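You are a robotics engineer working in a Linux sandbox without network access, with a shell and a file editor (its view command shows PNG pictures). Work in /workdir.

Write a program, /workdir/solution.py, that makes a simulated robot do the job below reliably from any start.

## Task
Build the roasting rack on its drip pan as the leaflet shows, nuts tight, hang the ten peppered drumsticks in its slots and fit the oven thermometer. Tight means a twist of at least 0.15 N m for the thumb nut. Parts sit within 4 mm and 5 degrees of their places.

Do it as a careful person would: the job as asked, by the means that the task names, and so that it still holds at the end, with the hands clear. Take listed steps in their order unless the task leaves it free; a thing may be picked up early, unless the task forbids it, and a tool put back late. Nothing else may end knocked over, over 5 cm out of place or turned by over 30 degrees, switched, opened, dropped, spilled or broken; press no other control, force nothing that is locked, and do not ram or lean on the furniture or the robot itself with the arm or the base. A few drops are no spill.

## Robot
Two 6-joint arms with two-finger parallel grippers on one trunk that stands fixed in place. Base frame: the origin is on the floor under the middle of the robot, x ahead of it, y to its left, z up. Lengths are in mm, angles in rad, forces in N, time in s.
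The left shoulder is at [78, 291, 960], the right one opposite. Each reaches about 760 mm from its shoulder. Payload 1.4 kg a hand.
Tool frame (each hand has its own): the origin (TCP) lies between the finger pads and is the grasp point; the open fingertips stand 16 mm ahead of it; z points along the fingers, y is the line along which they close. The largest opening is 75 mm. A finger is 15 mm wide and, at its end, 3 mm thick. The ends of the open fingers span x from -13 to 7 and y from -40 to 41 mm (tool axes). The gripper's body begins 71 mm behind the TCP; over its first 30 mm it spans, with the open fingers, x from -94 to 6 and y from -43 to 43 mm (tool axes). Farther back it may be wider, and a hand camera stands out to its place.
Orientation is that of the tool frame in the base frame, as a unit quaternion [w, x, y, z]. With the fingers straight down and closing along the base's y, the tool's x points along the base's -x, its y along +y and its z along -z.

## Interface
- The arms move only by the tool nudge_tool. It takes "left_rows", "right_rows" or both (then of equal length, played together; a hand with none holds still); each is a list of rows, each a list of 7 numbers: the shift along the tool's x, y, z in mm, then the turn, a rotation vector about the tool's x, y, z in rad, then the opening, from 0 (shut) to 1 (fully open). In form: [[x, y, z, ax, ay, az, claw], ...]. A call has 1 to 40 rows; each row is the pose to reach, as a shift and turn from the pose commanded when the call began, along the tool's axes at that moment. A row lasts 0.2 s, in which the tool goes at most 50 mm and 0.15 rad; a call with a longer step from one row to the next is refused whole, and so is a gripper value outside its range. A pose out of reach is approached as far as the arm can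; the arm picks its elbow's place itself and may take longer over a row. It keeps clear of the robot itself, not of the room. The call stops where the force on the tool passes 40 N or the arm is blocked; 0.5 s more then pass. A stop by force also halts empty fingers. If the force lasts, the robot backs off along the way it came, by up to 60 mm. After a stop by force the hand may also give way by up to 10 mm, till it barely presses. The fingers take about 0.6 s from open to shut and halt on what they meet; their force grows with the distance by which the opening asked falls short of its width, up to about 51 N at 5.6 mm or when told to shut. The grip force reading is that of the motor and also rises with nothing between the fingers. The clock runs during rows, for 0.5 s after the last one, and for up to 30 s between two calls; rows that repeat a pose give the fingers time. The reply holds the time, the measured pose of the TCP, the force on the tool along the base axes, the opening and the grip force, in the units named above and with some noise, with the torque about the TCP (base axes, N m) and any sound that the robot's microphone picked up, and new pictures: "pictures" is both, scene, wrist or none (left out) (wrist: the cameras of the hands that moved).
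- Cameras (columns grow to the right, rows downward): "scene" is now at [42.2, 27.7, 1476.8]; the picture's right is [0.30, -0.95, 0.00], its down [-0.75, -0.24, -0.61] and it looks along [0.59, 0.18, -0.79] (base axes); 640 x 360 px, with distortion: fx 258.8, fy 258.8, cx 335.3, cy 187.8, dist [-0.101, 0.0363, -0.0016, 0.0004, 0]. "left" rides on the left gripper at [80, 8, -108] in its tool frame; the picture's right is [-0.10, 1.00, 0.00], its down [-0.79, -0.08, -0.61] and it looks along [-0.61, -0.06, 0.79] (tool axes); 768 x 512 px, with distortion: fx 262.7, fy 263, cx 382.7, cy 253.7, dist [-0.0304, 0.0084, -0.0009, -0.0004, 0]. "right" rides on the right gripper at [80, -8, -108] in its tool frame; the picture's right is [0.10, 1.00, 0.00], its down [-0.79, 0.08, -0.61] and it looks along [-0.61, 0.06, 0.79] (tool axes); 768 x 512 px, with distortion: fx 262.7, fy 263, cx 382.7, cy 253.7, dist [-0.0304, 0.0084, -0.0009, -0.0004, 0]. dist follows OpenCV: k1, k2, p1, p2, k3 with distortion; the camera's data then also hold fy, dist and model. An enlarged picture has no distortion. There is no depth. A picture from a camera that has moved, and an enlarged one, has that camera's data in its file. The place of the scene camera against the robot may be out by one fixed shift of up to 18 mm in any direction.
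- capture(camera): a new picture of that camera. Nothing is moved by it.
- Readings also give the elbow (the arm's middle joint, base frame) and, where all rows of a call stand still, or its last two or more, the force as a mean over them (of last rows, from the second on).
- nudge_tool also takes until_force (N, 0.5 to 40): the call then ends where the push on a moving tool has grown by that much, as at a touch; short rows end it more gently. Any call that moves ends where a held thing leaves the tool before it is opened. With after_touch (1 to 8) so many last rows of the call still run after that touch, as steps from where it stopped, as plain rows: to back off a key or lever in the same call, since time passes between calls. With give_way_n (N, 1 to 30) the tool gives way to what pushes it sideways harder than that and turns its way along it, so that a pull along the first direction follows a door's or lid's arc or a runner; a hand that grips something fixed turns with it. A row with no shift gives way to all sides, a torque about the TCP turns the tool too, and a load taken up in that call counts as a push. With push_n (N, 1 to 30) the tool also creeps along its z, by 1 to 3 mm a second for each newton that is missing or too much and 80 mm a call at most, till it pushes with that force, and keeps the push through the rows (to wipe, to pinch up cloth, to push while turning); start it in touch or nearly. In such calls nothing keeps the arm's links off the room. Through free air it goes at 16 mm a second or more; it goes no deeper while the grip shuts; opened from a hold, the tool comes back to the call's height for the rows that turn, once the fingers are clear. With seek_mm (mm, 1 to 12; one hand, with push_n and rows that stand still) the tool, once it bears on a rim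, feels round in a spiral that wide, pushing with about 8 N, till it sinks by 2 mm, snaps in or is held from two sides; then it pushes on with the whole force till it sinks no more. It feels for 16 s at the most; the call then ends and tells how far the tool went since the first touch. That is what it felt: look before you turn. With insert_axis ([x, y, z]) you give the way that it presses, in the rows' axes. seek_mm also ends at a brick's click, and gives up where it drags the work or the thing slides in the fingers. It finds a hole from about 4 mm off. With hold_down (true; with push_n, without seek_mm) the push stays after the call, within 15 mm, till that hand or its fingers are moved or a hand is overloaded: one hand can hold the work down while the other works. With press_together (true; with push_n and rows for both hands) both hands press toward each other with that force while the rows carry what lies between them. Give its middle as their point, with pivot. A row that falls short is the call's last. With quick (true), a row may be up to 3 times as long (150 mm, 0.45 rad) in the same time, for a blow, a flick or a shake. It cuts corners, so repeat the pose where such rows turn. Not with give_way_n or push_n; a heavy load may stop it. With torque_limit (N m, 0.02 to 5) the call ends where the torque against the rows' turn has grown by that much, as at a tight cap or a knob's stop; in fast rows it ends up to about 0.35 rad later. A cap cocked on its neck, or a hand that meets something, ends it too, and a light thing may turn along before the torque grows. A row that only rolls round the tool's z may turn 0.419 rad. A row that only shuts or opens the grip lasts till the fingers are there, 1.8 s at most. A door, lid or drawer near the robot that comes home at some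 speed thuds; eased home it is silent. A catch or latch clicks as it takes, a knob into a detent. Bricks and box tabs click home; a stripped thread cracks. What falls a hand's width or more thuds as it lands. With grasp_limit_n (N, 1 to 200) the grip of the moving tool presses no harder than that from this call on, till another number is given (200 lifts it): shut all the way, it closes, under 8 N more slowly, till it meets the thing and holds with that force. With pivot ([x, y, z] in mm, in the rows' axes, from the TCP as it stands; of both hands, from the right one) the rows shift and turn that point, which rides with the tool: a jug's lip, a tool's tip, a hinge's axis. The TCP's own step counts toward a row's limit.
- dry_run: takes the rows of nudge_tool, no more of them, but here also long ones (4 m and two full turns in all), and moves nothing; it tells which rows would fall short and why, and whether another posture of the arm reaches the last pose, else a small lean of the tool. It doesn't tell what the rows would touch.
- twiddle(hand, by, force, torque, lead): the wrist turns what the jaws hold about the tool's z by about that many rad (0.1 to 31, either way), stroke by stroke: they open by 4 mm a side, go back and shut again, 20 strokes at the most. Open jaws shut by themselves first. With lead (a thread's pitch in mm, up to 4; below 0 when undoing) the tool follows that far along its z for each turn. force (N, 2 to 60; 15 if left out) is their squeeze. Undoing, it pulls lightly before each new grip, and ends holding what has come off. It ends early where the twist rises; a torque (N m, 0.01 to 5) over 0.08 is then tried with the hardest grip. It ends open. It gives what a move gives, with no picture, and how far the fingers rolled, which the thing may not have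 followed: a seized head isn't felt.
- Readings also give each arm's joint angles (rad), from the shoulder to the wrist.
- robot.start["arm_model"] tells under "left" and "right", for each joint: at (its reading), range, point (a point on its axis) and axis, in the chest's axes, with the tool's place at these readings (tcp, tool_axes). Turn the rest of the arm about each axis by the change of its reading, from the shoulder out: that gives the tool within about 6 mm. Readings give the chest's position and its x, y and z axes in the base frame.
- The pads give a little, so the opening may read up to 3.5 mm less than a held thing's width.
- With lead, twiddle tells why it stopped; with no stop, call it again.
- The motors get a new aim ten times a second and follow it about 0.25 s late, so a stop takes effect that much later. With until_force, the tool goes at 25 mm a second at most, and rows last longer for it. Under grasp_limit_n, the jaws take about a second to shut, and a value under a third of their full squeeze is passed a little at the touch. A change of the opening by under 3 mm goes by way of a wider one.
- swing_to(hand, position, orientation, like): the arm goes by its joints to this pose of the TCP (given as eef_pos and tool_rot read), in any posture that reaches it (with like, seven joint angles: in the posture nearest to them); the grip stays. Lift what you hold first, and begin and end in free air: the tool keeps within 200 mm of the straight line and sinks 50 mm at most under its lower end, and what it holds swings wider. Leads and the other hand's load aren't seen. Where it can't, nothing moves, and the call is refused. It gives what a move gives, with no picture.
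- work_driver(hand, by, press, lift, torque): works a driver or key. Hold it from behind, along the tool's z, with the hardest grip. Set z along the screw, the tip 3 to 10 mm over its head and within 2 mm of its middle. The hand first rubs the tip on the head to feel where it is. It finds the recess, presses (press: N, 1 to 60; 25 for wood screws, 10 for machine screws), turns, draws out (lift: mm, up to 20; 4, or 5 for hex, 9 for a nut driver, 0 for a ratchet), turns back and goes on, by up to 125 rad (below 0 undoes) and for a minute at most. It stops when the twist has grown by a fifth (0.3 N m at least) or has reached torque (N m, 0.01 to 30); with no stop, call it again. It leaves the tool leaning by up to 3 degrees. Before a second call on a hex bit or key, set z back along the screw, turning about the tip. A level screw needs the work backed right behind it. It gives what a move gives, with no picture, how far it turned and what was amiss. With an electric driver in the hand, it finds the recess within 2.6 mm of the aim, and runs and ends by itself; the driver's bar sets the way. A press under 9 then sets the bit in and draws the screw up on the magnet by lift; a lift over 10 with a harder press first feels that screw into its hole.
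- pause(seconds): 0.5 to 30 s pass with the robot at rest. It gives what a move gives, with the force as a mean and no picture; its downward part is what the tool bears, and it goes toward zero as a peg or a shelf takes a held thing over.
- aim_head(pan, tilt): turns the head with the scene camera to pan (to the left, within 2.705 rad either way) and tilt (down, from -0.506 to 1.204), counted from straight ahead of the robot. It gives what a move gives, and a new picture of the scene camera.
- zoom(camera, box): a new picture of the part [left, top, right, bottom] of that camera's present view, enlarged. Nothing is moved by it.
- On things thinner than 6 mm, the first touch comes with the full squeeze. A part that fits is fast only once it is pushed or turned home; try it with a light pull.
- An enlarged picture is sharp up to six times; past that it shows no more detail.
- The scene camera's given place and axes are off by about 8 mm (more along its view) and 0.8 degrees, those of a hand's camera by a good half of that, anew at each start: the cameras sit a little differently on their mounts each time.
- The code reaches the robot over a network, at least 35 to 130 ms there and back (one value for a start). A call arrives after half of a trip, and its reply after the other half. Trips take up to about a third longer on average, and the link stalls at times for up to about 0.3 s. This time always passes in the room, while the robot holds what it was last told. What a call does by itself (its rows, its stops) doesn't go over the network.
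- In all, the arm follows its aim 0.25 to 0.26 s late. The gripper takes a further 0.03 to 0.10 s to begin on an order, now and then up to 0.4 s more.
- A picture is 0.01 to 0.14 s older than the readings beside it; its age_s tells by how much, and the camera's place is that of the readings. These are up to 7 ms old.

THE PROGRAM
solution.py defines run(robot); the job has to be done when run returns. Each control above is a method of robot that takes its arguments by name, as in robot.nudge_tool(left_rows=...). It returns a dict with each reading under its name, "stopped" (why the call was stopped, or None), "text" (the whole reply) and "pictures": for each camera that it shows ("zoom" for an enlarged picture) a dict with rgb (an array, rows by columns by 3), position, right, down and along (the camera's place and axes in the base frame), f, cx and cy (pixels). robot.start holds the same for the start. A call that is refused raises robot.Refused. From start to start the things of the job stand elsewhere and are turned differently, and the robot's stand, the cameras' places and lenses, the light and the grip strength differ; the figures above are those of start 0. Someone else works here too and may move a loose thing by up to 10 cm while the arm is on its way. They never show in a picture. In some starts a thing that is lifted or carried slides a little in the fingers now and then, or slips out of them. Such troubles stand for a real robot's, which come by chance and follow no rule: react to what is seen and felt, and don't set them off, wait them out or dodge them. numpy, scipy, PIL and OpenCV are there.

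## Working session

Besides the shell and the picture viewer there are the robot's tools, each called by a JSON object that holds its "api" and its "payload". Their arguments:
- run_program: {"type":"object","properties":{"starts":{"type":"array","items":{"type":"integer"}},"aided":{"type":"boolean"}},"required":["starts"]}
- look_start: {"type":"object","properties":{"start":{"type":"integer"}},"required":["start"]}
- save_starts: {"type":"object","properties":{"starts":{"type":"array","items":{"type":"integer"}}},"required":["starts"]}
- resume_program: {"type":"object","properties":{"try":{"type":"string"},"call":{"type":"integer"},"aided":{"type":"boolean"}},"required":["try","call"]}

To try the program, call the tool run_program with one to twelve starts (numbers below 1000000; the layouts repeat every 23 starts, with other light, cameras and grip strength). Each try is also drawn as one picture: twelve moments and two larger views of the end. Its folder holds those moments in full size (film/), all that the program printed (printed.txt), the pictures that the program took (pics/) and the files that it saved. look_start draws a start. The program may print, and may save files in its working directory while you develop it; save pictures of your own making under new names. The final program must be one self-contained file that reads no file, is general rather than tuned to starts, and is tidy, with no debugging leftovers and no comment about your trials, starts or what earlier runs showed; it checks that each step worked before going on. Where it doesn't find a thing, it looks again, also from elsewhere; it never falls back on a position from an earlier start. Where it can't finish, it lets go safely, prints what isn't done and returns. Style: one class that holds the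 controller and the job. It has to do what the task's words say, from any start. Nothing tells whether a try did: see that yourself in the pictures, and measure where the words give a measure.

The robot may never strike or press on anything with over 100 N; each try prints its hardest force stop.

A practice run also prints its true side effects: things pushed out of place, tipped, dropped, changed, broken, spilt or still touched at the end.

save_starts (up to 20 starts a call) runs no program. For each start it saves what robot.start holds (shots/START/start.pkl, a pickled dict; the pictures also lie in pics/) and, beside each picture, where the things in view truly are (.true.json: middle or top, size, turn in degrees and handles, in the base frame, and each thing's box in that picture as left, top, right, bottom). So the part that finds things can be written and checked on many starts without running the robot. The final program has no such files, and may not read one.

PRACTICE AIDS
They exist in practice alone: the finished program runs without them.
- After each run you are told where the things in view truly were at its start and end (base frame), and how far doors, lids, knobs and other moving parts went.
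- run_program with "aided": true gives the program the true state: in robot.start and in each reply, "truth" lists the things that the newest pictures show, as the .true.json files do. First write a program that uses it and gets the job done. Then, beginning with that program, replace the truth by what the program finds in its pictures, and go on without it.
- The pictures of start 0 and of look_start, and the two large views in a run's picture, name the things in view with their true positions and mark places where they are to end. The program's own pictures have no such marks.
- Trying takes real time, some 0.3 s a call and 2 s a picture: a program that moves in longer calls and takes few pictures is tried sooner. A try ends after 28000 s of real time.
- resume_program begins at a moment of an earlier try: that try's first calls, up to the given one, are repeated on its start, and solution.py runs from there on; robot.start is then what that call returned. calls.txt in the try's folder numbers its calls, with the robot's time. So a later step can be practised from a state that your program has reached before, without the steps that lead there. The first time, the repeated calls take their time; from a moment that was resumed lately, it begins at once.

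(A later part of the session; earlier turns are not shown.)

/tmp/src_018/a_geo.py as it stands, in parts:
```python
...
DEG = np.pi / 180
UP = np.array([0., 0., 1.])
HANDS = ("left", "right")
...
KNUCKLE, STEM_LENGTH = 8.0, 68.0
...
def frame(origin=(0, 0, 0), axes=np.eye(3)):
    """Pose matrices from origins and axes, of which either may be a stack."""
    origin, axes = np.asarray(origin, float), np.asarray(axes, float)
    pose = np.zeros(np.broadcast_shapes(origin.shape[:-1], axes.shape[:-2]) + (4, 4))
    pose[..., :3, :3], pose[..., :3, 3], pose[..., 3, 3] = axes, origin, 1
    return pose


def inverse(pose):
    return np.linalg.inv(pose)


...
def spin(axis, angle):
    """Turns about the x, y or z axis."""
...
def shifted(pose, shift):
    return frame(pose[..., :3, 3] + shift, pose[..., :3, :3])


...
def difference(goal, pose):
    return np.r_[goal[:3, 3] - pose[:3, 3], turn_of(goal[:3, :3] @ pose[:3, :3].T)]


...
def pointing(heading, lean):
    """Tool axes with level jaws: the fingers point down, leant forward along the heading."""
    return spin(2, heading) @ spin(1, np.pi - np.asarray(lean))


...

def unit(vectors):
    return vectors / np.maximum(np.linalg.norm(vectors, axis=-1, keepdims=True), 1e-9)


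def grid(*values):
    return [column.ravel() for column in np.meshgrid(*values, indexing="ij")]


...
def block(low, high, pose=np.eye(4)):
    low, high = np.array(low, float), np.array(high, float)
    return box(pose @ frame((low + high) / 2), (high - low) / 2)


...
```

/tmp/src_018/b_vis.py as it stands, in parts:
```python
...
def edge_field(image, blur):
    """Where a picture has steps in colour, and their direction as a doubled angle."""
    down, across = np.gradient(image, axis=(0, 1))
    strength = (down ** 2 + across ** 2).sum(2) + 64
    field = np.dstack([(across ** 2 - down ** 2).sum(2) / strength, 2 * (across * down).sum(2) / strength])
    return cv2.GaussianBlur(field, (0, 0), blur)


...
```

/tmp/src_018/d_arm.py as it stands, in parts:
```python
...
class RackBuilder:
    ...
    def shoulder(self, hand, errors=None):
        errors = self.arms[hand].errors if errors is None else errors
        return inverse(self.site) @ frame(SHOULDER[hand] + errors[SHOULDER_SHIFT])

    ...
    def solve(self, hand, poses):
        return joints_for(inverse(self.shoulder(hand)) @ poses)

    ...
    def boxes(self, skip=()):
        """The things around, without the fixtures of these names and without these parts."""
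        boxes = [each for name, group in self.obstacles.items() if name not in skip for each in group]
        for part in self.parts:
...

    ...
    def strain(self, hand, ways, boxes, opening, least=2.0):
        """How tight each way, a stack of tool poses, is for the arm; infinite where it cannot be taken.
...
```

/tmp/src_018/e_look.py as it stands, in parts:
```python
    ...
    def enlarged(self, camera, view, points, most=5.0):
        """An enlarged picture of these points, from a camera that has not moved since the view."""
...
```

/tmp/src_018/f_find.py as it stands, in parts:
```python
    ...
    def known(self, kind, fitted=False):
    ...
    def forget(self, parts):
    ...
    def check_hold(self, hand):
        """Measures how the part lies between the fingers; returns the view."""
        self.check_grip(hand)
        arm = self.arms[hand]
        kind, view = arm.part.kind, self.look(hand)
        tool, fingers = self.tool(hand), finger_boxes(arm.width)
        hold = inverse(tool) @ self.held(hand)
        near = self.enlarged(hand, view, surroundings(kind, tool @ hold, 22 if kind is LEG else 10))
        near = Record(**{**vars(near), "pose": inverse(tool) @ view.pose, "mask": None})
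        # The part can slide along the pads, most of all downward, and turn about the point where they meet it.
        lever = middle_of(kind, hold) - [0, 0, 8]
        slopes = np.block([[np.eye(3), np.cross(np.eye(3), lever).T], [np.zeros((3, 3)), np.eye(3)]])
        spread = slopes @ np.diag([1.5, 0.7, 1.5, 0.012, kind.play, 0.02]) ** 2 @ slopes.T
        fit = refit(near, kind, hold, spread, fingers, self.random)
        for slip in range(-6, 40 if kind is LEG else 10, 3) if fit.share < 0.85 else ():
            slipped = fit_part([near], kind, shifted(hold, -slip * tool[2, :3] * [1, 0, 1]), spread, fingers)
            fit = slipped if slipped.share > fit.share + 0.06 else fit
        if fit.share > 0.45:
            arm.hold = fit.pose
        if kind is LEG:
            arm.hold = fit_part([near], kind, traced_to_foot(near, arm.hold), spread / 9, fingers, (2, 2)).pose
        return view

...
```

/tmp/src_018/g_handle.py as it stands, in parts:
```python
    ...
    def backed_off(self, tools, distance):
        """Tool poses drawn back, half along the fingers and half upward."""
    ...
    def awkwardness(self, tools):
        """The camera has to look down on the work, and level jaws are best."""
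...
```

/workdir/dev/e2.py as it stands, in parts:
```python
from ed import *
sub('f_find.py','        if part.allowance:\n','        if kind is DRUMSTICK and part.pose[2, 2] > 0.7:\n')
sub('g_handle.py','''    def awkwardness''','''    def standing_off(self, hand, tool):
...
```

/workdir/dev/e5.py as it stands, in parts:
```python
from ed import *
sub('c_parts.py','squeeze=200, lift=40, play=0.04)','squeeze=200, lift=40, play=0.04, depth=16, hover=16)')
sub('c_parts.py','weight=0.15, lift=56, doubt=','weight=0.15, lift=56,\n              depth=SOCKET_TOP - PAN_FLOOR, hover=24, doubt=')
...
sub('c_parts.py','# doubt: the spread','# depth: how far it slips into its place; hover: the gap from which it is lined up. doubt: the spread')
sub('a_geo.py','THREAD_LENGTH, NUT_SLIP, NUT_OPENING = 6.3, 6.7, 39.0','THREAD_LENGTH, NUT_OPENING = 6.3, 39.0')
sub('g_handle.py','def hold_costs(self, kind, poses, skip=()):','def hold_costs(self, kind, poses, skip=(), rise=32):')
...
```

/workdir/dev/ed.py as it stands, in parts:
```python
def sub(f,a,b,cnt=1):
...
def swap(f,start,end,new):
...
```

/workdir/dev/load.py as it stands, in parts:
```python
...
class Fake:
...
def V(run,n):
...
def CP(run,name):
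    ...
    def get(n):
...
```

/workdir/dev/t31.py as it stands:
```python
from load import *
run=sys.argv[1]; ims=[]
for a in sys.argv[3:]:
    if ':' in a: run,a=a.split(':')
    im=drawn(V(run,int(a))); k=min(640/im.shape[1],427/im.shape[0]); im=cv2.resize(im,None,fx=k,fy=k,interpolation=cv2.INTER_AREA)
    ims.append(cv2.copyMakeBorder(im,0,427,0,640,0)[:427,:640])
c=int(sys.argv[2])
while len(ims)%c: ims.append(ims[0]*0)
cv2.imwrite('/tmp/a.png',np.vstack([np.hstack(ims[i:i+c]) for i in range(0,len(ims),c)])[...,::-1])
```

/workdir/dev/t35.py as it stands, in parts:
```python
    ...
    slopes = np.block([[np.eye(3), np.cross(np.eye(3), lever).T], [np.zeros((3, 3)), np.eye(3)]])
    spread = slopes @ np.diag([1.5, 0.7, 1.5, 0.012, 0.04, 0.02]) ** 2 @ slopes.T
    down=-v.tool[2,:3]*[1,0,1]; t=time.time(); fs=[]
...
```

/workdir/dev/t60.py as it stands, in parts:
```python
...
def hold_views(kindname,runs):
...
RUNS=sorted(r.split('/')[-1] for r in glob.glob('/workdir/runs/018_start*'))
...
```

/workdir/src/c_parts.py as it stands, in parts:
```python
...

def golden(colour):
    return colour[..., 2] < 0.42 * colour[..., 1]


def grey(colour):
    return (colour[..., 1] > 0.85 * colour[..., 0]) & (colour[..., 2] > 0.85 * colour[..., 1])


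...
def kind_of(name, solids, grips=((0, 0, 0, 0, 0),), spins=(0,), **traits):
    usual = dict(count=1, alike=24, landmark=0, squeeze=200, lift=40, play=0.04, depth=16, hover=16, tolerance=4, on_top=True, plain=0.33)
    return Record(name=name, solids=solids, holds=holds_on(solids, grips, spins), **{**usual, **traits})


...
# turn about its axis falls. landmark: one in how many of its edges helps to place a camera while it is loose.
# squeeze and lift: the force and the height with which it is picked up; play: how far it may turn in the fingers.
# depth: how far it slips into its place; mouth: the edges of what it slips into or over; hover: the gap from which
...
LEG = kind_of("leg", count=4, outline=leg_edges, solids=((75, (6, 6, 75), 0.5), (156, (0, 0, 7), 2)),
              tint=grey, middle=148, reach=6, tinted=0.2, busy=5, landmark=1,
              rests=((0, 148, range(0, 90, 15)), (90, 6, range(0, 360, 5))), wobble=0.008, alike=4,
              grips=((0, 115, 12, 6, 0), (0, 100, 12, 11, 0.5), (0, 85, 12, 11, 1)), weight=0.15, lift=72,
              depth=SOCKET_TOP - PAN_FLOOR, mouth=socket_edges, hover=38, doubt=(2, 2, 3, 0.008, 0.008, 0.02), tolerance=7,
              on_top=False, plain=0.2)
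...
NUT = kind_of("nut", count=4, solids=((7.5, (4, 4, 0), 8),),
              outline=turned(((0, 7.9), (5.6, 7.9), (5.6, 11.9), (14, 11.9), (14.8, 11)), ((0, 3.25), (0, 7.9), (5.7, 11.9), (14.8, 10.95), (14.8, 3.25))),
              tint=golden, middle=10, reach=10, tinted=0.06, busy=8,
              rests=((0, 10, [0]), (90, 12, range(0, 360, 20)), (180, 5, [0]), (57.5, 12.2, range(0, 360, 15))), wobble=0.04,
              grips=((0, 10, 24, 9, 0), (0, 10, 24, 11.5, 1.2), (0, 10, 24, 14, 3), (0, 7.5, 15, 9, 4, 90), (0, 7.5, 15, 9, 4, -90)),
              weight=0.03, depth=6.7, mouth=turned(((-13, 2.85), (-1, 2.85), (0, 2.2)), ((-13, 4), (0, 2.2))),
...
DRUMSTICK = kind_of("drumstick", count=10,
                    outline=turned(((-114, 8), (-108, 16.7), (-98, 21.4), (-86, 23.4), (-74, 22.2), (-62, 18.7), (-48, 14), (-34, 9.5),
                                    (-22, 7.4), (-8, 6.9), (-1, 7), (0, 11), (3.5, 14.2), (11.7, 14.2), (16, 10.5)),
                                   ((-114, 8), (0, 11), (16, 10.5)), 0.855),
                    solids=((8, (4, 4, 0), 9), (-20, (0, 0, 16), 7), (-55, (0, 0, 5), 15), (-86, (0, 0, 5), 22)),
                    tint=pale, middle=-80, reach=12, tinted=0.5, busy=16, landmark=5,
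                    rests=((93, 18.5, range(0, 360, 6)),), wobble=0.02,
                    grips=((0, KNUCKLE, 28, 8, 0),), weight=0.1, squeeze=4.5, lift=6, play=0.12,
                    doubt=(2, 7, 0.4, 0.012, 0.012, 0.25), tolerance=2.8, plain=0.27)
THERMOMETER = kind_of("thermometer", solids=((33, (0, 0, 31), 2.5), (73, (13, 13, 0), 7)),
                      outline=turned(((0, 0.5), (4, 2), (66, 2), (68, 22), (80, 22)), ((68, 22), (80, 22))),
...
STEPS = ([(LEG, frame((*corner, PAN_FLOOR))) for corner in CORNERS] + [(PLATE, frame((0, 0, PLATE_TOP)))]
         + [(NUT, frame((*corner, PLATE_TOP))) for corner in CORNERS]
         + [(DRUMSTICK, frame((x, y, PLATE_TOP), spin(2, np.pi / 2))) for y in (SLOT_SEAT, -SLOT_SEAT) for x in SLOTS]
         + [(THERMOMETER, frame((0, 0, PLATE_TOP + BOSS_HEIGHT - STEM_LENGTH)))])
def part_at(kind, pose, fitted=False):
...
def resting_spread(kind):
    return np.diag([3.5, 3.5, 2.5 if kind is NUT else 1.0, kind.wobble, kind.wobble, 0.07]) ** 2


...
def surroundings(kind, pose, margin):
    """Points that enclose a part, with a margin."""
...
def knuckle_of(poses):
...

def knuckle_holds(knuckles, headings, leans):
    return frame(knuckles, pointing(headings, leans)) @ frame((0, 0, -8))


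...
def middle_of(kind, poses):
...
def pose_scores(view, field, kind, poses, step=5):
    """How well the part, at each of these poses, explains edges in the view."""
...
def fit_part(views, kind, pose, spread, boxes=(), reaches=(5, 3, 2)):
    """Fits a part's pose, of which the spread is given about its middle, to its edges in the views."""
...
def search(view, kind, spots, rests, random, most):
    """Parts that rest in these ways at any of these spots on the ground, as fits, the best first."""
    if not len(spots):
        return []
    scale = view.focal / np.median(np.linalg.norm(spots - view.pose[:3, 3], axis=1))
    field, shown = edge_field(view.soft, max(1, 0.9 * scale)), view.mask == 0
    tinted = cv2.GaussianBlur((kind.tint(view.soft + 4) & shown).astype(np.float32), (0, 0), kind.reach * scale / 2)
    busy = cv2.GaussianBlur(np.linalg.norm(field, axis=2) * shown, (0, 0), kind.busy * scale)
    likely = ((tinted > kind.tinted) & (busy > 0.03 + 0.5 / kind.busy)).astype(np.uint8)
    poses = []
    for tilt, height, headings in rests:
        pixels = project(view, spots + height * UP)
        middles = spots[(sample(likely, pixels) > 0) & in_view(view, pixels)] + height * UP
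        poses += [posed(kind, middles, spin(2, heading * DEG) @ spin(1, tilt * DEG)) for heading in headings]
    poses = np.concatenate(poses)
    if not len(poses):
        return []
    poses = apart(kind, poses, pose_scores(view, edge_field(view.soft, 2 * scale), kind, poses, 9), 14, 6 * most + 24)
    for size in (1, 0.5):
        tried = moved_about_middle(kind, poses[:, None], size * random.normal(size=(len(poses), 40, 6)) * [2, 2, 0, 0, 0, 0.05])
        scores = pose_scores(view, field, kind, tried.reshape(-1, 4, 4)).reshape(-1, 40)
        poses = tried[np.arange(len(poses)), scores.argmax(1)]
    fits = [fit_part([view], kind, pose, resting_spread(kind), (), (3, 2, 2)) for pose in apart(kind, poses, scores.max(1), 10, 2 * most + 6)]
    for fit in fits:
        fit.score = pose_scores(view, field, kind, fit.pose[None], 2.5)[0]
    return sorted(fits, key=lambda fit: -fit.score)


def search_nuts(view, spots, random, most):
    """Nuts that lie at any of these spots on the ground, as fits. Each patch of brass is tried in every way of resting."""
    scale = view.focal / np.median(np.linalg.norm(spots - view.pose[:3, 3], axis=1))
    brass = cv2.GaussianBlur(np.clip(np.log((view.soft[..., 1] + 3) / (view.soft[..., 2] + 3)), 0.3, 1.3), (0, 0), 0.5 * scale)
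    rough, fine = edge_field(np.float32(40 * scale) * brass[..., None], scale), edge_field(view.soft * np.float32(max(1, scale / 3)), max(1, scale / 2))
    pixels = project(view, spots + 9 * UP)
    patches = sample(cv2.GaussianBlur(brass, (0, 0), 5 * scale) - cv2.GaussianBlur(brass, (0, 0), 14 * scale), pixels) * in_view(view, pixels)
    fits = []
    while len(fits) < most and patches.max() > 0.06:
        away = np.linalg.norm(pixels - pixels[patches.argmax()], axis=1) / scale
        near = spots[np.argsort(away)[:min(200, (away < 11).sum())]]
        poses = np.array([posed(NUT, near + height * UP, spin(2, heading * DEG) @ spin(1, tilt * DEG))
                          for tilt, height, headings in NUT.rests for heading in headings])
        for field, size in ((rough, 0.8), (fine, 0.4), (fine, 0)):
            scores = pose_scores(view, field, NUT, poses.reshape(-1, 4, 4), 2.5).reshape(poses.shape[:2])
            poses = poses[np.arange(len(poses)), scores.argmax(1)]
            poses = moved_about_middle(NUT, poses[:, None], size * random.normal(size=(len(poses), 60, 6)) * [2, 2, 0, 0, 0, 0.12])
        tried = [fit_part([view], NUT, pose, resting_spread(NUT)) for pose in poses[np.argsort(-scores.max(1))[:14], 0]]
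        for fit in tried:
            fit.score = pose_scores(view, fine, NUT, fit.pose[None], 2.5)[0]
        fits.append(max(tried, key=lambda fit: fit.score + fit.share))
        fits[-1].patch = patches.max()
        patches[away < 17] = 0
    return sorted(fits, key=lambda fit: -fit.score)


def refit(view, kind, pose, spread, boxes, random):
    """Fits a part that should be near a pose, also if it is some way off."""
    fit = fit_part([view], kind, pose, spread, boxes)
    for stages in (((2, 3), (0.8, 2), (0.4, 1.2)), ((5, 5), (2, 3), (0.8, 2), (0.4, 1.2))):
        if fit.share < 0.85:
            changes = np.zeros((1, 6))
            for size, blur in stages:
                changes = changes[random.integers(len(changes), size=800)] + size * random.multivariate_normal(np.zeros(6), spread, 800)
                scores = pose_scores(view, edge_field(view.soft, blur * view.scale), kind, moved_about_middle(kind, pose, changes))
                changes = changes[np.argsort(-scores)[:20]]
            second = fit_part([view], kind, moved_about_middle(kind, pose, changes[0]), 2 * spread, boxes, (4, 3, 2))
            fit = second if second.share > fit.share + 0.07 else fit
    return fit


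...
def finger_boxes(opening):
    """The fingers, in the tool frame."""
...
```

```bash
cd /workdir/dev; cat > t74.py <<'E'
from load import *
for run in ('018_start54','018_start65','018_start59','018_start61','017_start28','017_start39','017_start35'):
    b=CP(run,'plate'); b.random=np.random.default_rng(0); b.__dict__.setdefault('mat',np.eye(4))
    for a in b.arms.values(): a.spurned=[]
    print(run,int(run[9:])%23,b.site[:2,3].round(),'leaflet',b.leaflet[:2,3],[b.shoulder(h)[:3,3].round() for h in HANDS])
    D=sorted(b.known(DRUMSTICK),key=lambda p:-p.pose[0,3]); b.forget(D[2:]+b.known(NUT)); b.parts+=[part_at(k,g,True) for k,g in STEPS[5:13]]
    for p,hand in zip(sorted(D[:2],key=lambda p:-p.pose[1,3]),HANDS):
      for name,h0 in (('norm',np.arctan2(p.pose[1,2],p.pose[0,2])),('rev',np.arctan2(p.pose[1,2],p.pose[0,2])+np.pi)):
        out=''
        for off in (-40,-30,-20,-10,0,10,20,30,40):
            lean,roll=grid(np.arange(-40,70,10)*DEG,np.arange(-30,31,7.5)*DEG)
            T=frame(knuckle_of(p.pose),pointing(h0+off*DEG,lean)@spin(0,roll))@frame((0,0,-8))
            ways=np.stack([T, shifted(T, 32 * UP), b.backed_off(T, 50)], 1)
            c=b.strain(hand,ways,b.boxes(skip=(p,)),44)+b.awkwardness(T); k=c.argmin()
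            out+=' %3d:%4.1f l%-3d r%-3d'%(off,c[k],round(lean[k]/DEG),round(roll[k]/DEG)) if c[k]<99 else ' %3d:      -       '%off
        print(hand[0],name[0],out)
E
OMP_NUM_THREADS=1 python t74.py
```

```text
018_start54 8 [479.   7.] leaflet [243. -76.] [array([-414.,  274.,  960.]), array([-450., -327.,  964.])]
l n  -40:      -        -30: 4.5 l20  r-15 -20: 3.9 l20  r-15 -10: 3.6 l30  r-15   0: 2.8 l30  r-7   10: 2.3 l30  r-7   20: 2.0 l30  r-7   30: 1.7 l30  r0    40: 1.6 l30  r0  
l r  -40:      -        -30:      -        -20: 3.9 l-10 r15  -10: 3.5 l-20 r15    0: 2.5 l-30 r7    10: 2.0 l-30 r0    20: 3.3 l-30 r-7   30:      -         40:      -       
r n  -40: 2.5 l40  r0   -30: 3.1 l40  r7   -20: 3.4 l40  r7   -10: 4.5 l30  r15    0: 5.0 l40  r15   10:      -         20:      -         30:      -         40:      -       
r r  -40:      -        -30:      -        -20:      -        -10:      -          0: 4.4 l-20 r-15  10:      -         20:      -         30:      -         40:      -       
018_start65 19 [477.  -4.] leaflet [223. -16.] [array([-439.,  320.,  963.]), array([-434., -282.,  967.])]
l n  -40:      -        -30:      -        -20: 9.0 l50  r-22 -10: 5.4 l40  r-15   0: 4.0 l30  r-15  10: 3.6 l40  r-7   20: 3.1 l40  r-7   30: 2.6 l40  r0    40: 2.3 l40  r0  
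l r  -40:      -        -30:      -        -20:      -        -10:      -          0: 3.9 l-20 r15   10:      -         20:      -         30:      -         40:      -       
r n  -40: 2.2 l30  r0   -30: 2.3 l30  r7   -20: 2.6 l30  r7   -10: 3.5 l40  r7     0: 4.1 l30  r15   10: 4.7 l30  r15   20:      -         30:      -         40:      -       
r r  -40:      -        -30:      -        -20:      -        -10: 3.1 l-20 r-7    0: 4.1 l-20 r-15  10: 4.6 l-20 r-15  20:      -         30:      -         40:      -       
018_start59 13 [495.  34.] leaflet [255. -44.] [array([-447.,  268.,  963.]), array([-432., -327.,  962.])]
l n  -40:      -        -30:      -        -20:      -        -10:      -          0: 4.4 l30  r-15  10: 3.9 l30  r-15  20: 3.3 l40  r-7   30: 2.7 l30  r-7   40: 2.4 l40  r0  
l r  -40:      -        -30:      -        -20:      -        -10:      -          0: 4.1 l-20 r15   10: 3.0 l-30 r7    20:      -         30:      -         40:      -       
r n  -40: 2.3 l40  r0   -30: 2.5 l30  r7   -20: 3.0 l30  r7   -10: 3.5 l40  r7     0: 4.1 l30  r15   10: 4.9 l30  r15   20:      -         30:      -         40:      -       
r r  -40:      -        -30:      -        -20:      -        -10:      -          0: 4.3 l-20 r-15  10: 4.6 l-20 r-15  20:      -         30:      -         40:      -       
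018_start61 15 [472. -67.] leaflet [239. -28.] [array([-428.,  372.,  960.]), array([-433., -232.,  962.])]
l n  -40:      -        -30:      -        -20: 8.9 l50  r-22 -10: 5.2 l40  r-15   0: 4.3 l30  r-15  10: 3.5 l40  r-7   20: 3.1 l40  r-7   30: 2.6 l40  r0    40: 2.3 l40  r0  
l r  -40:      -        -30:      -        -20:      -        -10:      -          0: 4.6 l-20 r15   10:      -         20:      -         30:      -         40:      -       
r n  -40: 1.9 l30  r0   -30: 2.2 l30  r7   -20: 2.4 l30  r7   -10: 3.0 l30  r7     0: 3.9 l30  r15   10: 4.4 l30  r15   20: 9.7 l50  r22   30:      -         40:      -       
r r  -40:      -        -30:      -        -20: 2.7 l-30 r0   -10: 2.6 l-20 r-7    0: 3.8 l-20 r-15  10: 4.5 l-20 r-15  20:      -         30:      -         40: 4.7 l40  r-15
017_start28 5 [484. 130.] leaflet [239.   4.] [array([-442.,  170.,  953.]), array([-417., -428.,  954.])]
l n  -40:      -        -30:      -        -20:      -        -10: 4.3 l20  r-15   0: 3.6 l30  r-15  10: 3.2 l30  r-15  20: 2.6 l30  r-7   30: 2.5 l30  r-7   40: 2.4 l40  r0  
l r  -40:      -        -30:      -        -20:      -        -10:      -          0: 3.6 l-20 r15   10: 3.0 l-30 r7    20: 2.8 l-30 r7    30:      -         40:      -       
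r n  -40: 2.4 l40  r0   -30: 2.8 l40  r0   -20: 3.2 l40  r7   -10: 3.7 l40  r7     0: 4.6 l40  r15   10: 5.4 l40  r15   20: 8.8 l50  r22   30:      -         40:      -       
r r  -40:      -        -30:      -        -20:      -        -10:      -          0:      -         10:      -         20:      -         30:      -         40:      -       
017_start39 16 [479. -35.] leaflet [247. -32.] [array([-434.,  317.,  956.]), array([-436., -278.,  961.])]
l n  -40:      -        -30:      -        -20: 8.7 l50  r-22 -10: 4.4 l30  r-15   0: 3.7 l30  r-15  10: 3.3 l40  r-7   20: 2.7 l30  r-7   30: 2.5 l30  r-7   40: 2.3 l40  r0  
l r  -40:      -        -30:      -        -20:      -        -10: 4.2 l-20 r15    0: 3.8 l-20 r15   10:      -         20:      -         30:      -         40:      -       
r n  -40: 2.2 l30  r0   -30: 2.2 l30  r7   -20: 2.5 l30  r7   -10: 3.4 l40  r7     0: 3.8 l30  r15   10: 4.4 l30  r15   20: 9.1 l50  r22   30:      -         40:      -       
r r  -40:      -        -30:      -        -20:      -        -10: 3.3 l-20 r-7    0: 3.8 l-20 r-15  10: 4.4 l-20 r-15  20:      -         30:      -         40: 4.8 l40  r-15
017_start35 12 [503. -56.] leaflet [227. -68.] [array([-432.,  370.,  956.]), array([-442., -231.,  963.])]
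l n  -40:      -        -30:      -        -20: 8.9 l50  r-22 -10: 5.3 l40  r-15   0: 4.4 l30  r-15  10: 3.6 l40  r-7   20: 3.1 l40  r-7   30: 2.7 l40  r0    40: 2.4 l40  r0  
l r  -40:      -        -30:      -        -20:      -        -10:      -          0: 4.5 l-20 r15   10:      -         20:      -         30:      -         40:      -       
r n  -40: 2.3 l30  r0   -30: 2.2 l30  r7   -20: 2.6 l30  r7   -10: 3.5 l30  r15    0: 3.8 l30  r15   10: 4.6 l30  r15   20:      -         30:      -         40:      -       
r r  -40:      -        -30:      -        -20:      -        -10: 2.8 l-30 r-7    0: 3.7 l-20 r-15  10:      -         20:      -         30:      -         40: 4.5 l40  r-15
```

```bash
cd /workdir/dev; cp -r ../src /tmp/src_019a; cat > e1.py <<'E'
from ed import *
sub('c_parts.py','''rests=((93, 18.5, range(0, 360, 6)),), wobble=0.02,
                    grips=((0, KNUCKLE, 28, 8, 0),), weight=0.1, squeeze=4.5, lift=6, play=0.12,
                    doubt=(2, 7, 0.4, 0.012, 0.012, 0.25), tolerance=2.8, plain=0.27)
''','''rests=((93, 18.5, range(0, 360, 6)),), wobble=0.008,
                    grips=[(0, KNUCKLE, 28, 8, abs(tilt) / 9, tilt) for tilt in (0, 15, -15)], weight=0.1, squeeze=4.5, lift=6,
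                    doubt=(2, 7, 0.4, 0.012, 0.012, 0.25), tolerance=2.8, plain=0.27)
# A drumstick has least far to swing in the fingers if its thick end lies on the camera's side.
DRUMSTICK.holds.costs += 8 * (DRUMSTICK.holds.tools[:, 2, 0] > 0)
''')
sub('c_parts.py','lift=40, play=0.04, depth','lift=40, depth')
sub('c_parts.py','with which it is picked up; play: how far it may turn in the fingers.','with which it is picked up.')
sub('c_parts.py','2.5 if kind is NUT else 1.0,','{"nut": 2.5, "drumstick": 0.5}.get(kind.name, 1),')
sub('c_parts.py','''fit = second if second.share > fit.share + 0.07 else fit''','''oddness = np.sqrt(changes[0] @ np.linalg.solve(spread, changes[0]))
            fit = second if second.share > fit.share + 0.04 + 0.018 * oddness else fit''')
sub('c_parts.py','''    if not len(spots):
        return []
    scale = view.focal / np.median(np.linalg.norm(spots - view.pose[:3, 3], axis=1))
    field, shown''','''    if not len(spots):
        return []
    scale = view.focal / np.median(np.linalg.norm(spots - view.pose[:3, 3], axis=1))
    if kind is NUT:
        return search_nuts(view, spots, scale, random, most + 2)
    field, shown''')
sub('c_parts.py','''def search_nuts(view, spots, random, most):
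    """Nuts that lie at any of these spots on the ground, as fits. Each patch of brass is tried in every way of resting."""
    scale = view.focal / np.median(np.linalg.norm(spots - view.pose[:3, 3], axis=1))
''','''def search_nuts(view, spots, scale, random, most):
    """The same for nuts, at a scale in pixels per mm. Each patch of brass is tried in every way of resting."""
''')
sub('c_parts.py','''fit.score = pose_scores(view, fine, NUT, fit.pose[None], 2.5)[0]
        fits.append(max(tried, key=lambda fit: fit.score + fit.share))
        fits[-1].patch = patches.max()
''','''fit.score = pose_scores(view, fine, NUT, fit.pose[None], 2.5)[0] + patches.max() - 0.2
        fits.append(max(tried, key=lambda fit: fit.score + fit.share))
''')
sub('c_parts.py','''              tint=golden, middle=10, reach=10, tinted=0.06, busy=8,
              rests=((0, 10, [0]),''','''              middle=10, rests=((0, 10, [0]),''')
swap('c_parts.py','def golden(','def grey(','')
sub('c_parts.py','''def knuckle_holds(''','''def swung(view, pose):
    """A held drumstick's pose in the tool frame, swung about its knuckle to where the view shows it."""
    swing, aside = grid(np.arange(-48, 49, 3) * DEG, np.arange(-12, 13, 3) * DEG)
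    poses = frame(knuckle_of(pose), spin(0, aside) @ spin(1, swing) @ pose[:3, :3]) @ frame(-KNUCKLE * UP)
    return poses[np.argmax(pose_scores(view, edge_field(view.soft, 3), DRUMSTICK, poses))]


def knuckle_holds(''')
sub('a_geo.py','''def unit(vectors):''','''def lean_of(tool):
    return np.arctan2(-tool[2, 0], -tool[2, 2])


def unit(vectors):''')
sub('f_find.py','''        near = self.enlarged(hand, view, surroundings(kind, tool @ hold, 22 if kind is LEG else 10))
        near = Record(**{**vars(near), "pose": inverse(tool) @ view.pose, "mask": None})
''','''        near = view if kind is DRUMSTICK else self.enlarged(hand, view, surroundings(kind, tool @ hold, 22 if kind is LEG else 10))
        near = Record(**{**vars(near), "pose": inverse(tool) @ view.pose, "mask": None})
        hold = swung(near, hold) if kind is DRUMSTICK else hold
''')
sub('f_find.py','0.012, kind.play, 0.02]','0.012, 0.04, 0.02]')
E
python e1.py; cat > t75.py <<'E'
from t60 import *
H=hold_views('drumstick',RUNS); rnd=np.random.default_rng(0); ims=[]
prev=None
for run,n,l in H[int(sys.argv[1])::int(sys.argv[2])]:
    try: v=V(run,n-1)
    except IndexError: continue
    tool=v.tool; hold=v.hold[1]
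    if abs((tool@hold)[1,3])<80: continue
    near=Record(**{**vars(v),'pose':inverse(tool)@v.pose,'mask':None}); t0=time.time()
    h=swung(near,hold); kind=DRUMSTICK; fingers=finger_boxes(v.width)
    lever = middle_of(kind, h) - [0, 0, 8]
    slopes = np.block([[np.eye(3), np.cross(np.eye(3), lever).T], [np.zeros((3, 3)), np.eye(3)]])
    spread = slopes @ np.diag([1.5, 0.7, 1.5, 0.012, 0.04, 0.02]) ** 2 @ slopes.T
    fit=refit(near,kind,h,spread,fingers,rnd); s0=fit.share
    for slip in range(-6, 10, 3) if fit.share < 0.85 else ():
        slipped = fit_part([near], kind, shifted(h, -slip * tool[2, :3] * [1, 0, 1]), spread, fingers)
        fit = slipped if slipped.share > fit.share + 0.06 else fit
    d=difference(fit.pose,hold)
    print(run[9:],n,'%.2f %.2f'%(s0,fit.share),'kn',(knuckle_of(fit.pose)-knuckle_of(hold)).round(1),'sw',(difference(h,hold)[3:]/DEG).round(),(d[3:]/DEG).round(1),'was',l.split('] ',1)[1][5:70],'%.1fs'%(time.time()-t0))
E
export OMP_NUM_THREADS=1; (python t75.py 0 1 > /tmp/o1.txt 2>&1); cat /tmp/o1.txt | cut -c1-170
```

```text
20 724 0.68 0.68 kn [-1.1 -0.4  0.6] sw [ 0. 15. -0.] [-0.6 14.4  1.1] was d 51 0.35 [-1.9 -0.6  2.5] [ 1.9 16.3  4.6] w 26.0 tilt 16.1 0.5s
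20 782 0.64 0.76 kn [-0.6 -0.3  1.3] sw [-0. 15. -0.] [ 0.1 15.6 -0.1] was d 49 0.34 [ 0.9 -0.7  0.5] [ 0.1 13.5  0.1] w 26.0 tilt 13.4 0.6s
20 838 0.62 0.62 kn [-1.1 -0.5 -0. ] sw [-0. 15.  0.] [-0.4 15.8  0.9] was d 49 0.34 [ 1.1 -0.6 -1. ] [-0.3 11.7  0.9] w 26.0 tilt 11.6 0.6s
20 893 0.67 0.67 kn [-1.1 -0.2  0.5] sw [-0. 12. -0.] [-0.4 14.2  0.6] was d 59 0.42 [-1.7 -0.9  3.3] [-1.1 14.4  0.4] w 26.2 tilt 14.4 0.6s
20 947 0.70 0.70 kn [-0.3 -0.3  0.8] sw [ 0. 21.  0.] [-0.4 21.2  0.4] was d 37 0.31 [ 1.8 -0.3  0.7] [ 0.5 21.4  2.8] w 26.0 tilt 21.3 0.6s
20 1005 0.73 0.73 kn [-0.2 -0.6  1.4] sw [-0.  3. -0.] [ 0.1  4.3 -0. ] was d 57 0.40 [-0.6 -0.4  2.3] [-0.1  4.8  0.2] w 26.5 tilt 4.6 0.5s
21 692 0.63 0.63 kn [-0.4  0.1  0.1] sw [ 0. -6.  0.] [-0.2 -6.3  0.3] was d 51 0.34 [-1.5  0.   1.5] [-0.1 -4.8  0.3] w 26.5 tilt 4.9 0.5s
21 719 0.64 0.64 kn [ 0.  -0.5 -1.5] sw [-0.  6.  0.] [-0.6  5.9  1. ] was d 60 0.41 [-0.2 -0.4 -0.7] [-0.5  5.1  0.8] w 26.4 tilt 5.1 0.6s
21 744 0.66 0.66 kn [-0.6 -0.5  0.1] sw [-0.  9. -0.] [-0.6  8.5  1.2] was d 59 0.40 [-1.  -0.5  1.6] [-1.5  9.7 -0.1] w 26.2 tilt 9.8 0.5s
21 802 0.61 0.61 kn [-0.9 -0.1  2. ] sw [-0. 15.  0.] [-0.2 17.3  0.4] was d 59 0.40 [-4.  -1.5  6.3] [-0.4 20.   2. ] w 26.0 tilt 19.9 0.6s
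Traceback (most recent call last):
  File "/workdir/dev/t75.py", line 7, in <module>
    tool=v.tool; hold=v.hold[1]
         ^^^^^^
AttributeError: 'types.SimpleNamespace' object has no attribute 'tool'
```

```bash
cd /workdir/dev; sed -i 's/^    tool=v.tool; hold=v.hold\[1\]/    if not getattr(v,"hold",None): continue\n    tool=v.tool; hold=v.hold[1]/' t75.py; export OMP_NUM_THREADS=1; python t75.py 0 1 2>&1 | tail -n +11| sed 's/was d [0-9]* [0-9.]*/was/; s/ w 2.*//' | cut -c1-140
```

```text
21 926 0.44 0.54 kn [ 3.4 -0.5  1.9] sw [-0. -3.  0.] [-0.2 -5.   0.4] was [1.9 0.  3.8] [-1.7 -4.4 -1.7]
21 957 0.71 0.71 kn [ 1.4 -0.5  2. ] sw [0. 0. 0.] [-0.1 -0.4  0.3] was [ 0.8 -0.3  2.9] [-0.   0.9  0. ]
22 521 0.62 0.62 kn [-0.3 -0.7 -0.7] sw [0. 9. 0.] [-0.5  9.4  1. ] was [ 0.7 -0.6  0.7] [-0.3  5.8  0.6]
22 614 0.70 0.70 kn [ 0.4 -0.1 -1.3] sw [ 0. 15.  0.] [ 0.  14.6  0.3] was [ 1.2 -0.9  0.2] [-0.8 13.7 -0.2]
22 640 0.61 0.72 kn [-0.1 -0.4  1.7] sw [-0.  3. -0.] [-1.2  2.   0.6] was [ 1.1 -0.1  0.1] [-1.   2.2  0.6]
22 665 0.62 0.62 kn [ 1.5 -0.3 -0.3] sw [-0.  6. -0.] [-0.4  3.7  0.7] was [ 1.8 -0.3 -0.3] [-0.6  2.5  1.2]
22 694 0.59 0.59 kn [ 0.2 -0.3  0.6] sw [-0. 15. -0.] [-0.3 14.8  0.5] was [ 1.2 -0.4 -0.1] [-0.7 13.7  0.8]
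22 723 0.71 0.71 kn [ 1.6 -0.6  0.3] sw [-3. 18. -0.] [-2.8 17.9 -1. ] was [ 3.6 -0.3 -1. ] [-2.4 18.3 -0.7]
22 752 0.72 0.72 kn [ 1.2 -0.4  0.5] sw [-0. 15.  0.] [-0.5 15.3  0.6] was [ 2.6 -0.3  0.5] [-1.1 14.2 -0. ]
48 561 0.66 0.66 kn [-0.2 -0.5  0.6] sw [0. 0. 0.] [-0.6 -1.5  1.1] was [-0.1 -0.1  0.4] [-0.2 -1.4  0.4]
48 588 0.62 0.62 kn [-0.5 -0.4 -1. ] sw [-0.  6. -0.] [-0.4  5.   0.8] was [-0.6 -0.6 -0.2] [-0.5  4.3  1. ]
48 648 0.74 0.74 kn [ 0.7 -0.1 -0.5] sw [ 0. -3.  0.] [-0.3 -4.9  0.5] was [-0.4 -0.2  0.3] [-0. -5.  2.]
48 677 0.72 0.72 kn [ 0.7 -0.2 -1.8] sw [0. 6. 0.] [-0.2  7.3  0.3] was [ 0.7 -0.5  0.3] [-0.4  5.9  0.3]
48 767 0.47 0.55 kn [-0.7  0.1  2. ] sw [  0. -15.  -0.] [  0.8 -15.3  -0.8] was [-2.6  0.3  2.7] [  1.8 -15.3   0.1]
48 825 0.56 0.62 kn [3.  0.  2.2] sw [ 0. -3.  0.] [-0.3 -6.4  0.6] was [ 2.3 -0.2  2.5] [-1.4 -5.9 -0.8]
49 692 0.62 0.62 kn [ 0.4 -0.5  0.6] sw [-0.  9.  0.] [-0.4  8.4  0.9] was [ 0.8 -0.5  0.9] [-0.2  7.9  0.4]
49 721 0.62 0.62 kn [ 0.3 -0.6  0.1] sw [ 0. 15. -0.] [-0.6 15.4  1.3] was [ 1.3 -0.8  0.6] [ 0.  15.   2.4]
49 750 0.68 0.68 kn [-0.  -0.4 -0.7] sw [-0. 18.  0.] [-0.1 17.9  0.4] was [ 0.4 -0.8 -0.1] [ 0.5 18.1  1.5]
49 779 0.61 0.69 kn [-0.1 -0.4  2.2] sw [0. 9. 0.] [-0.1  8.7  0.1] was [ 1.2 -0.5  1.4] [-0.3  5.9  0.5]
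49 840 0.51 0.51 kn [0.6 0.1 1.1] sw [ 0. 15. -0.] [ 0.3 15.6 -0.5] was [ 2.  -0.2  3.8] [-0.2 13.9  0.6]
49 868 0.71 0.71 kn [ 1.7 -0.4 -1.1] sw [-0. 15. -0.] [ 1.5 13.4  3. ] was [ 0.9 -0.1  1. ] [-0.4 13.9  0.5]
49 895 0.61 0.68 kn [ 1.3 -0.2  1.4] sw [-3. 15. -0.] [-2.6 15.6 -1.3] was [ 1.6 -0.1  2.1] [-1.  16.1  1.2]
49 925 0.69 0.69 kn [ 1.3 -0.3  1.2] sw [-0. 15.  0.] [-0.5 15.1  0.7] was [ 1.9 -0.1  2.4] [-3.3 14.4 -3.9]
52 654 0.67 0.67 kn [ 0.1 -0.4 -0.3] sw [-0. 15.  0.] [-0.6 15.5  1.3] was [ 0.8 -0.3 -0.4] [-1.3 14.7  0.5]
52 683 0.60 0.60 kn [ 0.2 -0.7 -0.4] sw [-0.  9. -0.] [-0.4  9.5  0.8] was [ 0.5 -0.5  0.2] [-0.3  8.6  0.7]
52 738 0.69 0.69 kn [-1.1 -0.5  1. ] sw [ 0. 12.  0.] [-0.4 13.   0.6] was [-1.  -0.5  2.3] [-0.4 13.   0.9]
52 792 0.45 0.51 kn [-0.1  1.  -1.7] sw [ 12. -27.  -3.] [ 14.2 -27.8  -1.1] was [-0.5 -0.5 -5.4] [-0.7 19.4  1.5]
52 821 0.68 0.68 kn [-0.2 -0.4  0.2] sw [-0. 18. -0.] [-0.8 17.3  0.8] was [ 0.6 -0.5  1.5] [-0.2 16.6  3.2]
52 849 0.58 0.58 kn [-0.4 -0.6  0.9] sw [ 0. 12. -0.] [-0.1 13.9  0.3] was [ 0.9 -0.5  3. ] [-0.4 11.7  0.9]
52 879 0.60 0.60 kn [-1.5 -0.5 -0.6] sw [-0.  6. -0.] [-0.4  7.   0.5] was [-1.4 -0.2  0.5] [-0.6  3.1  0.9]
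52 938 0.59 0.59 kn [-0.6 -0.5  0.1] sw [ 0. 12. -0.] [-0.4 11.6  0.7] was [-0.  -0.3  0.1] [-1.  11.5  0.6]
54 687 0.65 0.65 kn [ 0.3 -0.1  0.4] sw [-0.  6.  0.] [-0.2  5.1  0.6] was [ 1.1 -0.2 -0.1] [-0.3  3.6  0.7]
54 714 0.69 0.69 kn [ 0.3 -0.5 -0.1] sw [ 0.  3. -0.] [-0.6  2.5  1.1] was [ 0.4 -0.3  0.1] [-0.5  2.6  0.8]
54 741 0.64 0.64 kn [-0.1 -0.2  0.1] sw [ 0. 15.  0.] [ 0.1 14.4  0.1] was [-0.8 -0.9  2.2] [ 1.1 14.8  2.4]
54 802 0.62 0.62 kn [-0.3 -0.2  0.1] sw [-0.  9.  0.] [-0.2  9.3  0.4] was [-0.4 -0.7  1.2] [-0.5  7.1  1. ]
54 864 0.61 0.61 kn [-1.1 -0.2 -1. ] sw [ -6. -15.   1.] [ -4.6 -12.4   1. ] was [-2.8  1.8 -0.1] [ -3.6 -15.7  -0.9]
54 923 0.51 0.51 kn [ 1.5 -0.2  0.9] sw [ -0. -12.  -0.] [ -0.2 -12.    0.2] was [-1.3 -0.   7.3] [  1.1 -10.5   2.3]
57 739 0.57 0.57 kn [1.1 0.  0.9] sw [0. 6. 0.] [ 0.3  6.  -0.5] was [ 0.8 -0.4  1.7] [-0.   5.2  0.2]
57 768 0.66 0.66 kn [-0.  -0.7  0.6] sw [-0.  3.  0.] [ 0.   2.4 -0.2] was [ 0.1 -0.5  0.6] [ 0.2  2.4 -0.4]
57 796 0.65 0.65 kn [ 0.1 -0.5  0.9] sw [-0.  3.  0.] [-0.3  2.   0.5] was [-0.  -0.4  0.6] [-0.3  1.7  0.4]
57 826 0.74 0.74 kn [-0.3 -0.3  1.7] sw [-0. 18. -0.] [-0.5 19.3  1. ] was [ 0.6 -0.6  1.4] [ 1.4 18.7  3.9]
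57 888 0.50 0.50 kn [-0.7  0.5  0.4] sw [ -6. -30.   2.] [ -5.7 -31.    1.8] was [-0.8 -0.1  0.7] [ -2.6 -17.3   2.4]
57 1006 0.68 0.68 kn [ 2.  -0.3  1.4] sw [-0.  6.  0.] [-0.6  4.4  0.8] was [ 1.8 -0.3  2. ] [-0.8  3.6  1.2]
57 1034 0.56 0.68 kn [ 0.2 -0.5  2.7] sw [-0. 18. -0.] [-0.6 17.8  1.3] was [ 0.6 -0.4  2.8] [-3.2 17.  -1.5]
59 631 0.62 0.62 kn [-0.3  0.   1. ] sw [-0. -6. -0.] [-0.3 -4.3  0.7] was [-1.   0.   1.9] [-0.2 -3.8  0.5]
59 660 0.70 0.70 kn [-1.2 -0.4  0.2] sw [ 0. -9. -0.] [-0.3 -9.8  0.5] was [-2.8 -0.3  1.5] [-0.  -8.9  0.3]
59 689 0.66 0.66 kn [-0.1 -0.4  0.5] sw [ 0.  9. -0.] [-0.2  8.9  0.6] was [-2.3 -0.8  4.6] [-0.3 10.7  0.9]
59 750 0.62 0.62 kn [ 0.3  1.1 -0.8] sw [ -6. -36.   2.] [ -5.3 -36.4   2.1] was [-6.2  1.4  0.9] [ -4.8 -34.2   4.4]
59 798 0.73 0.73 kn [-0.2  0.3  0.5] sw [  0. -15.   0.] [  0.5 -15.6  -0.8] was [-3.2  0.1  3.6] [  0.9 -13.7   0.7]
59 875 0.60 0.60 kn [ 0.  -0.2  7.3] sw [0. 9. 0.] [1.5 1.8 2.5] was [ 0.2 -0.2  6.5] [-0.4  1.7  0.1]
60 700 0.42 0.56 kn [ 2.6 -1.   8. ] sw [ 0. 12.  0.] [-0.2 11.9  0.4] was [-0.3 -0.4  0.8] [-0.1 10.7  0.3]
60 727 0.64 0.64 kn [-0.  -0.4  0.1] sw [0. 9. 0.] [-0.3  9.2  0.5] was [-0.  -0.7  0.9] [-0.4  7.9  0.8]
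60 754 0.63 0.63 kn [-0.3 -0.3 -0.4] sw [0. 0. 0.] [-0.2 -0.   0.3] was [-0.7 -0.4  0.5] [-0.1  0.8  0.2]
60 782 0.69 0.69 kn [-1.  -0.4 -0.3] sw [-0. 12.  0.] [-0.2 11.4  0.3] was [-1.1 -0.7  1.6] [ 0.5 11.7  2.6]
60 810 0.62 0.62 kn [0.9 0.8 0.2] sw [ 0. -9.  0.] [  0.6 -10.9  -0. ] was [-2.2 -0.4  5.2] [ -0.7 -12.2  -2.9]
60 874 0.55 0.55 kn [ 0.6 -0.1  1.6] sw [-3. 12. -0.] [-2.5 13.3 -1.3] was [ 1.3 -0.1  1.4] [-0.3 12.3  0.6]
60 903 0.60 0.66 kn [-0.4 -0.4  2.7] sw [-0. -3. -0.] [-0.4 -3.1  0.6] was [-2.  -0.2  4.9] [-1.  -1.5 -0.8]
61 621 0.52 0.52 kn [1.2 0.2 1.2] sw [ 0. -9. -0.] [  0.  -10.7   0.1] was [-1.3 -0.2  4.2] [ -2.7 -10.   -1. ]
61 648 0.62 0.62 kn [ 0.  -0.4  0.4] sw [ 0. -9. -0.] [-0.5 -8.1  1. ] was [-1.2 -0.3  1.5] [-0.2 -7.3  0.6]
61 702 0.62 0.62 kn [ 0.4 -0.5 -0.8] sw [-0.  6. -0.] [-0.6  5.4  1.1] was [-0.3 -0.6  0.9] [-5.6  5.4 -6.6]
61 761 0.66 0.66 kn [-0.8 -0.5  0.6] sw [-0.  9.  0.] [-0.4  8.9  0.9] was [ 0.5 -0.6  0.7] [-0.5  6.7  1. ]
61 827 0.66 0.66 kn [ 1.4 -0.   4.3] sw [ 0. -3.  0.] [ 2.1 -5.2  4.1] was [0.1 0.1 5.6] [ 0.1 -4.6  1.5]
61 854 0.63 0.63 kn [ 1.3 -0.2 -0.2] sw [0. 0. 0.] [-0.8 -0.2  1.2] was [ 1.3 -0.1 -0.1] [-0.7 -0.1  1. ]
61 882 0.72 0.72 kn [ 2.5 -0.5  2. ] sw [0. 0. 0.] [ 0.  -2.9  1.9] was [ 1.6 -0.2  3.9] [-0.5 -2.5  0.7]
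61 909 0.61 0.61 kn [ 0.2 -0.3  0.4] sw [ 0. 12. -0.] [-0.2 11.2  0.2] was [ 0.5 -0.2  1.1] [-0.4  8.   0.7]
65 688 0.65 0.65 kn [-0.3 -0.3  0.5] sw [-0. -3.  0.] [-0.4 -3.5  1. ] was [-0.1 -0.4  0.1] [-0.5 -2.1  1.1]
65 718 0.71 0.71 kn [ 0.1 -0.4 -0. ] sw [0. 0. 0.] [-0.1 -1.1  0.5] was [-0.3 -0.4  0.4] [-0.1 -0.9  0.4]
65 743 0.66 0.66 kn [-0.3 -0.5 -0.1] sw [-0.  9.  0.] [-0.6 10.2  1.1] was [ 0.5 -0.7  0.2] [-0.7  7.7  1.5]
65 803 0.63 0.63 kn [-1.5 -0.5  0.5] sw [-0. 12.  0.] [-0.4 13.7  0.8] was [ 0.7 -0.7  0.9] [-0.5 11.6  1.2]
65 833 0.59 0.59 kn [-5.6  0.5  4. ] sw [ -6. -24.   1.] [ -6.2 -35.3   2.9] was [-7.3  1.9 17.4] [ -1.1 -33.7  -1. ]
65 882 0.33 0.40 kn [ 2.7 -0.9  4.2] sw [-3.  0.  0.] [-2.9 -0.4 -0. ] was [ 1.2 -0.   5.2] [-0.4  8.7  0.5]
65 924 0.67 0.67 kn [ 1.2 -0.2  4.3] sw [-0. -6. -0.] [-1.9 -8.  -1. ] was [ 0.  -0.1  5.7] [-0.4 -6.3  1. ]
65 960 0.65 0.65 kn [-0.3 -0.5 -0.7] sw [-0. -9. -0.] [-0.4 -8.5  0.8] was [-1.7 -0.2  0.6] [-0.4 -7.7  0.4]
```

```bash
cd /workdir/dev; python t31.py 018_start52 3 791 018_start60:699 018_start65:881 018_start65:832 018_start21:925 018_start59:874
```

```text
(no output)
```

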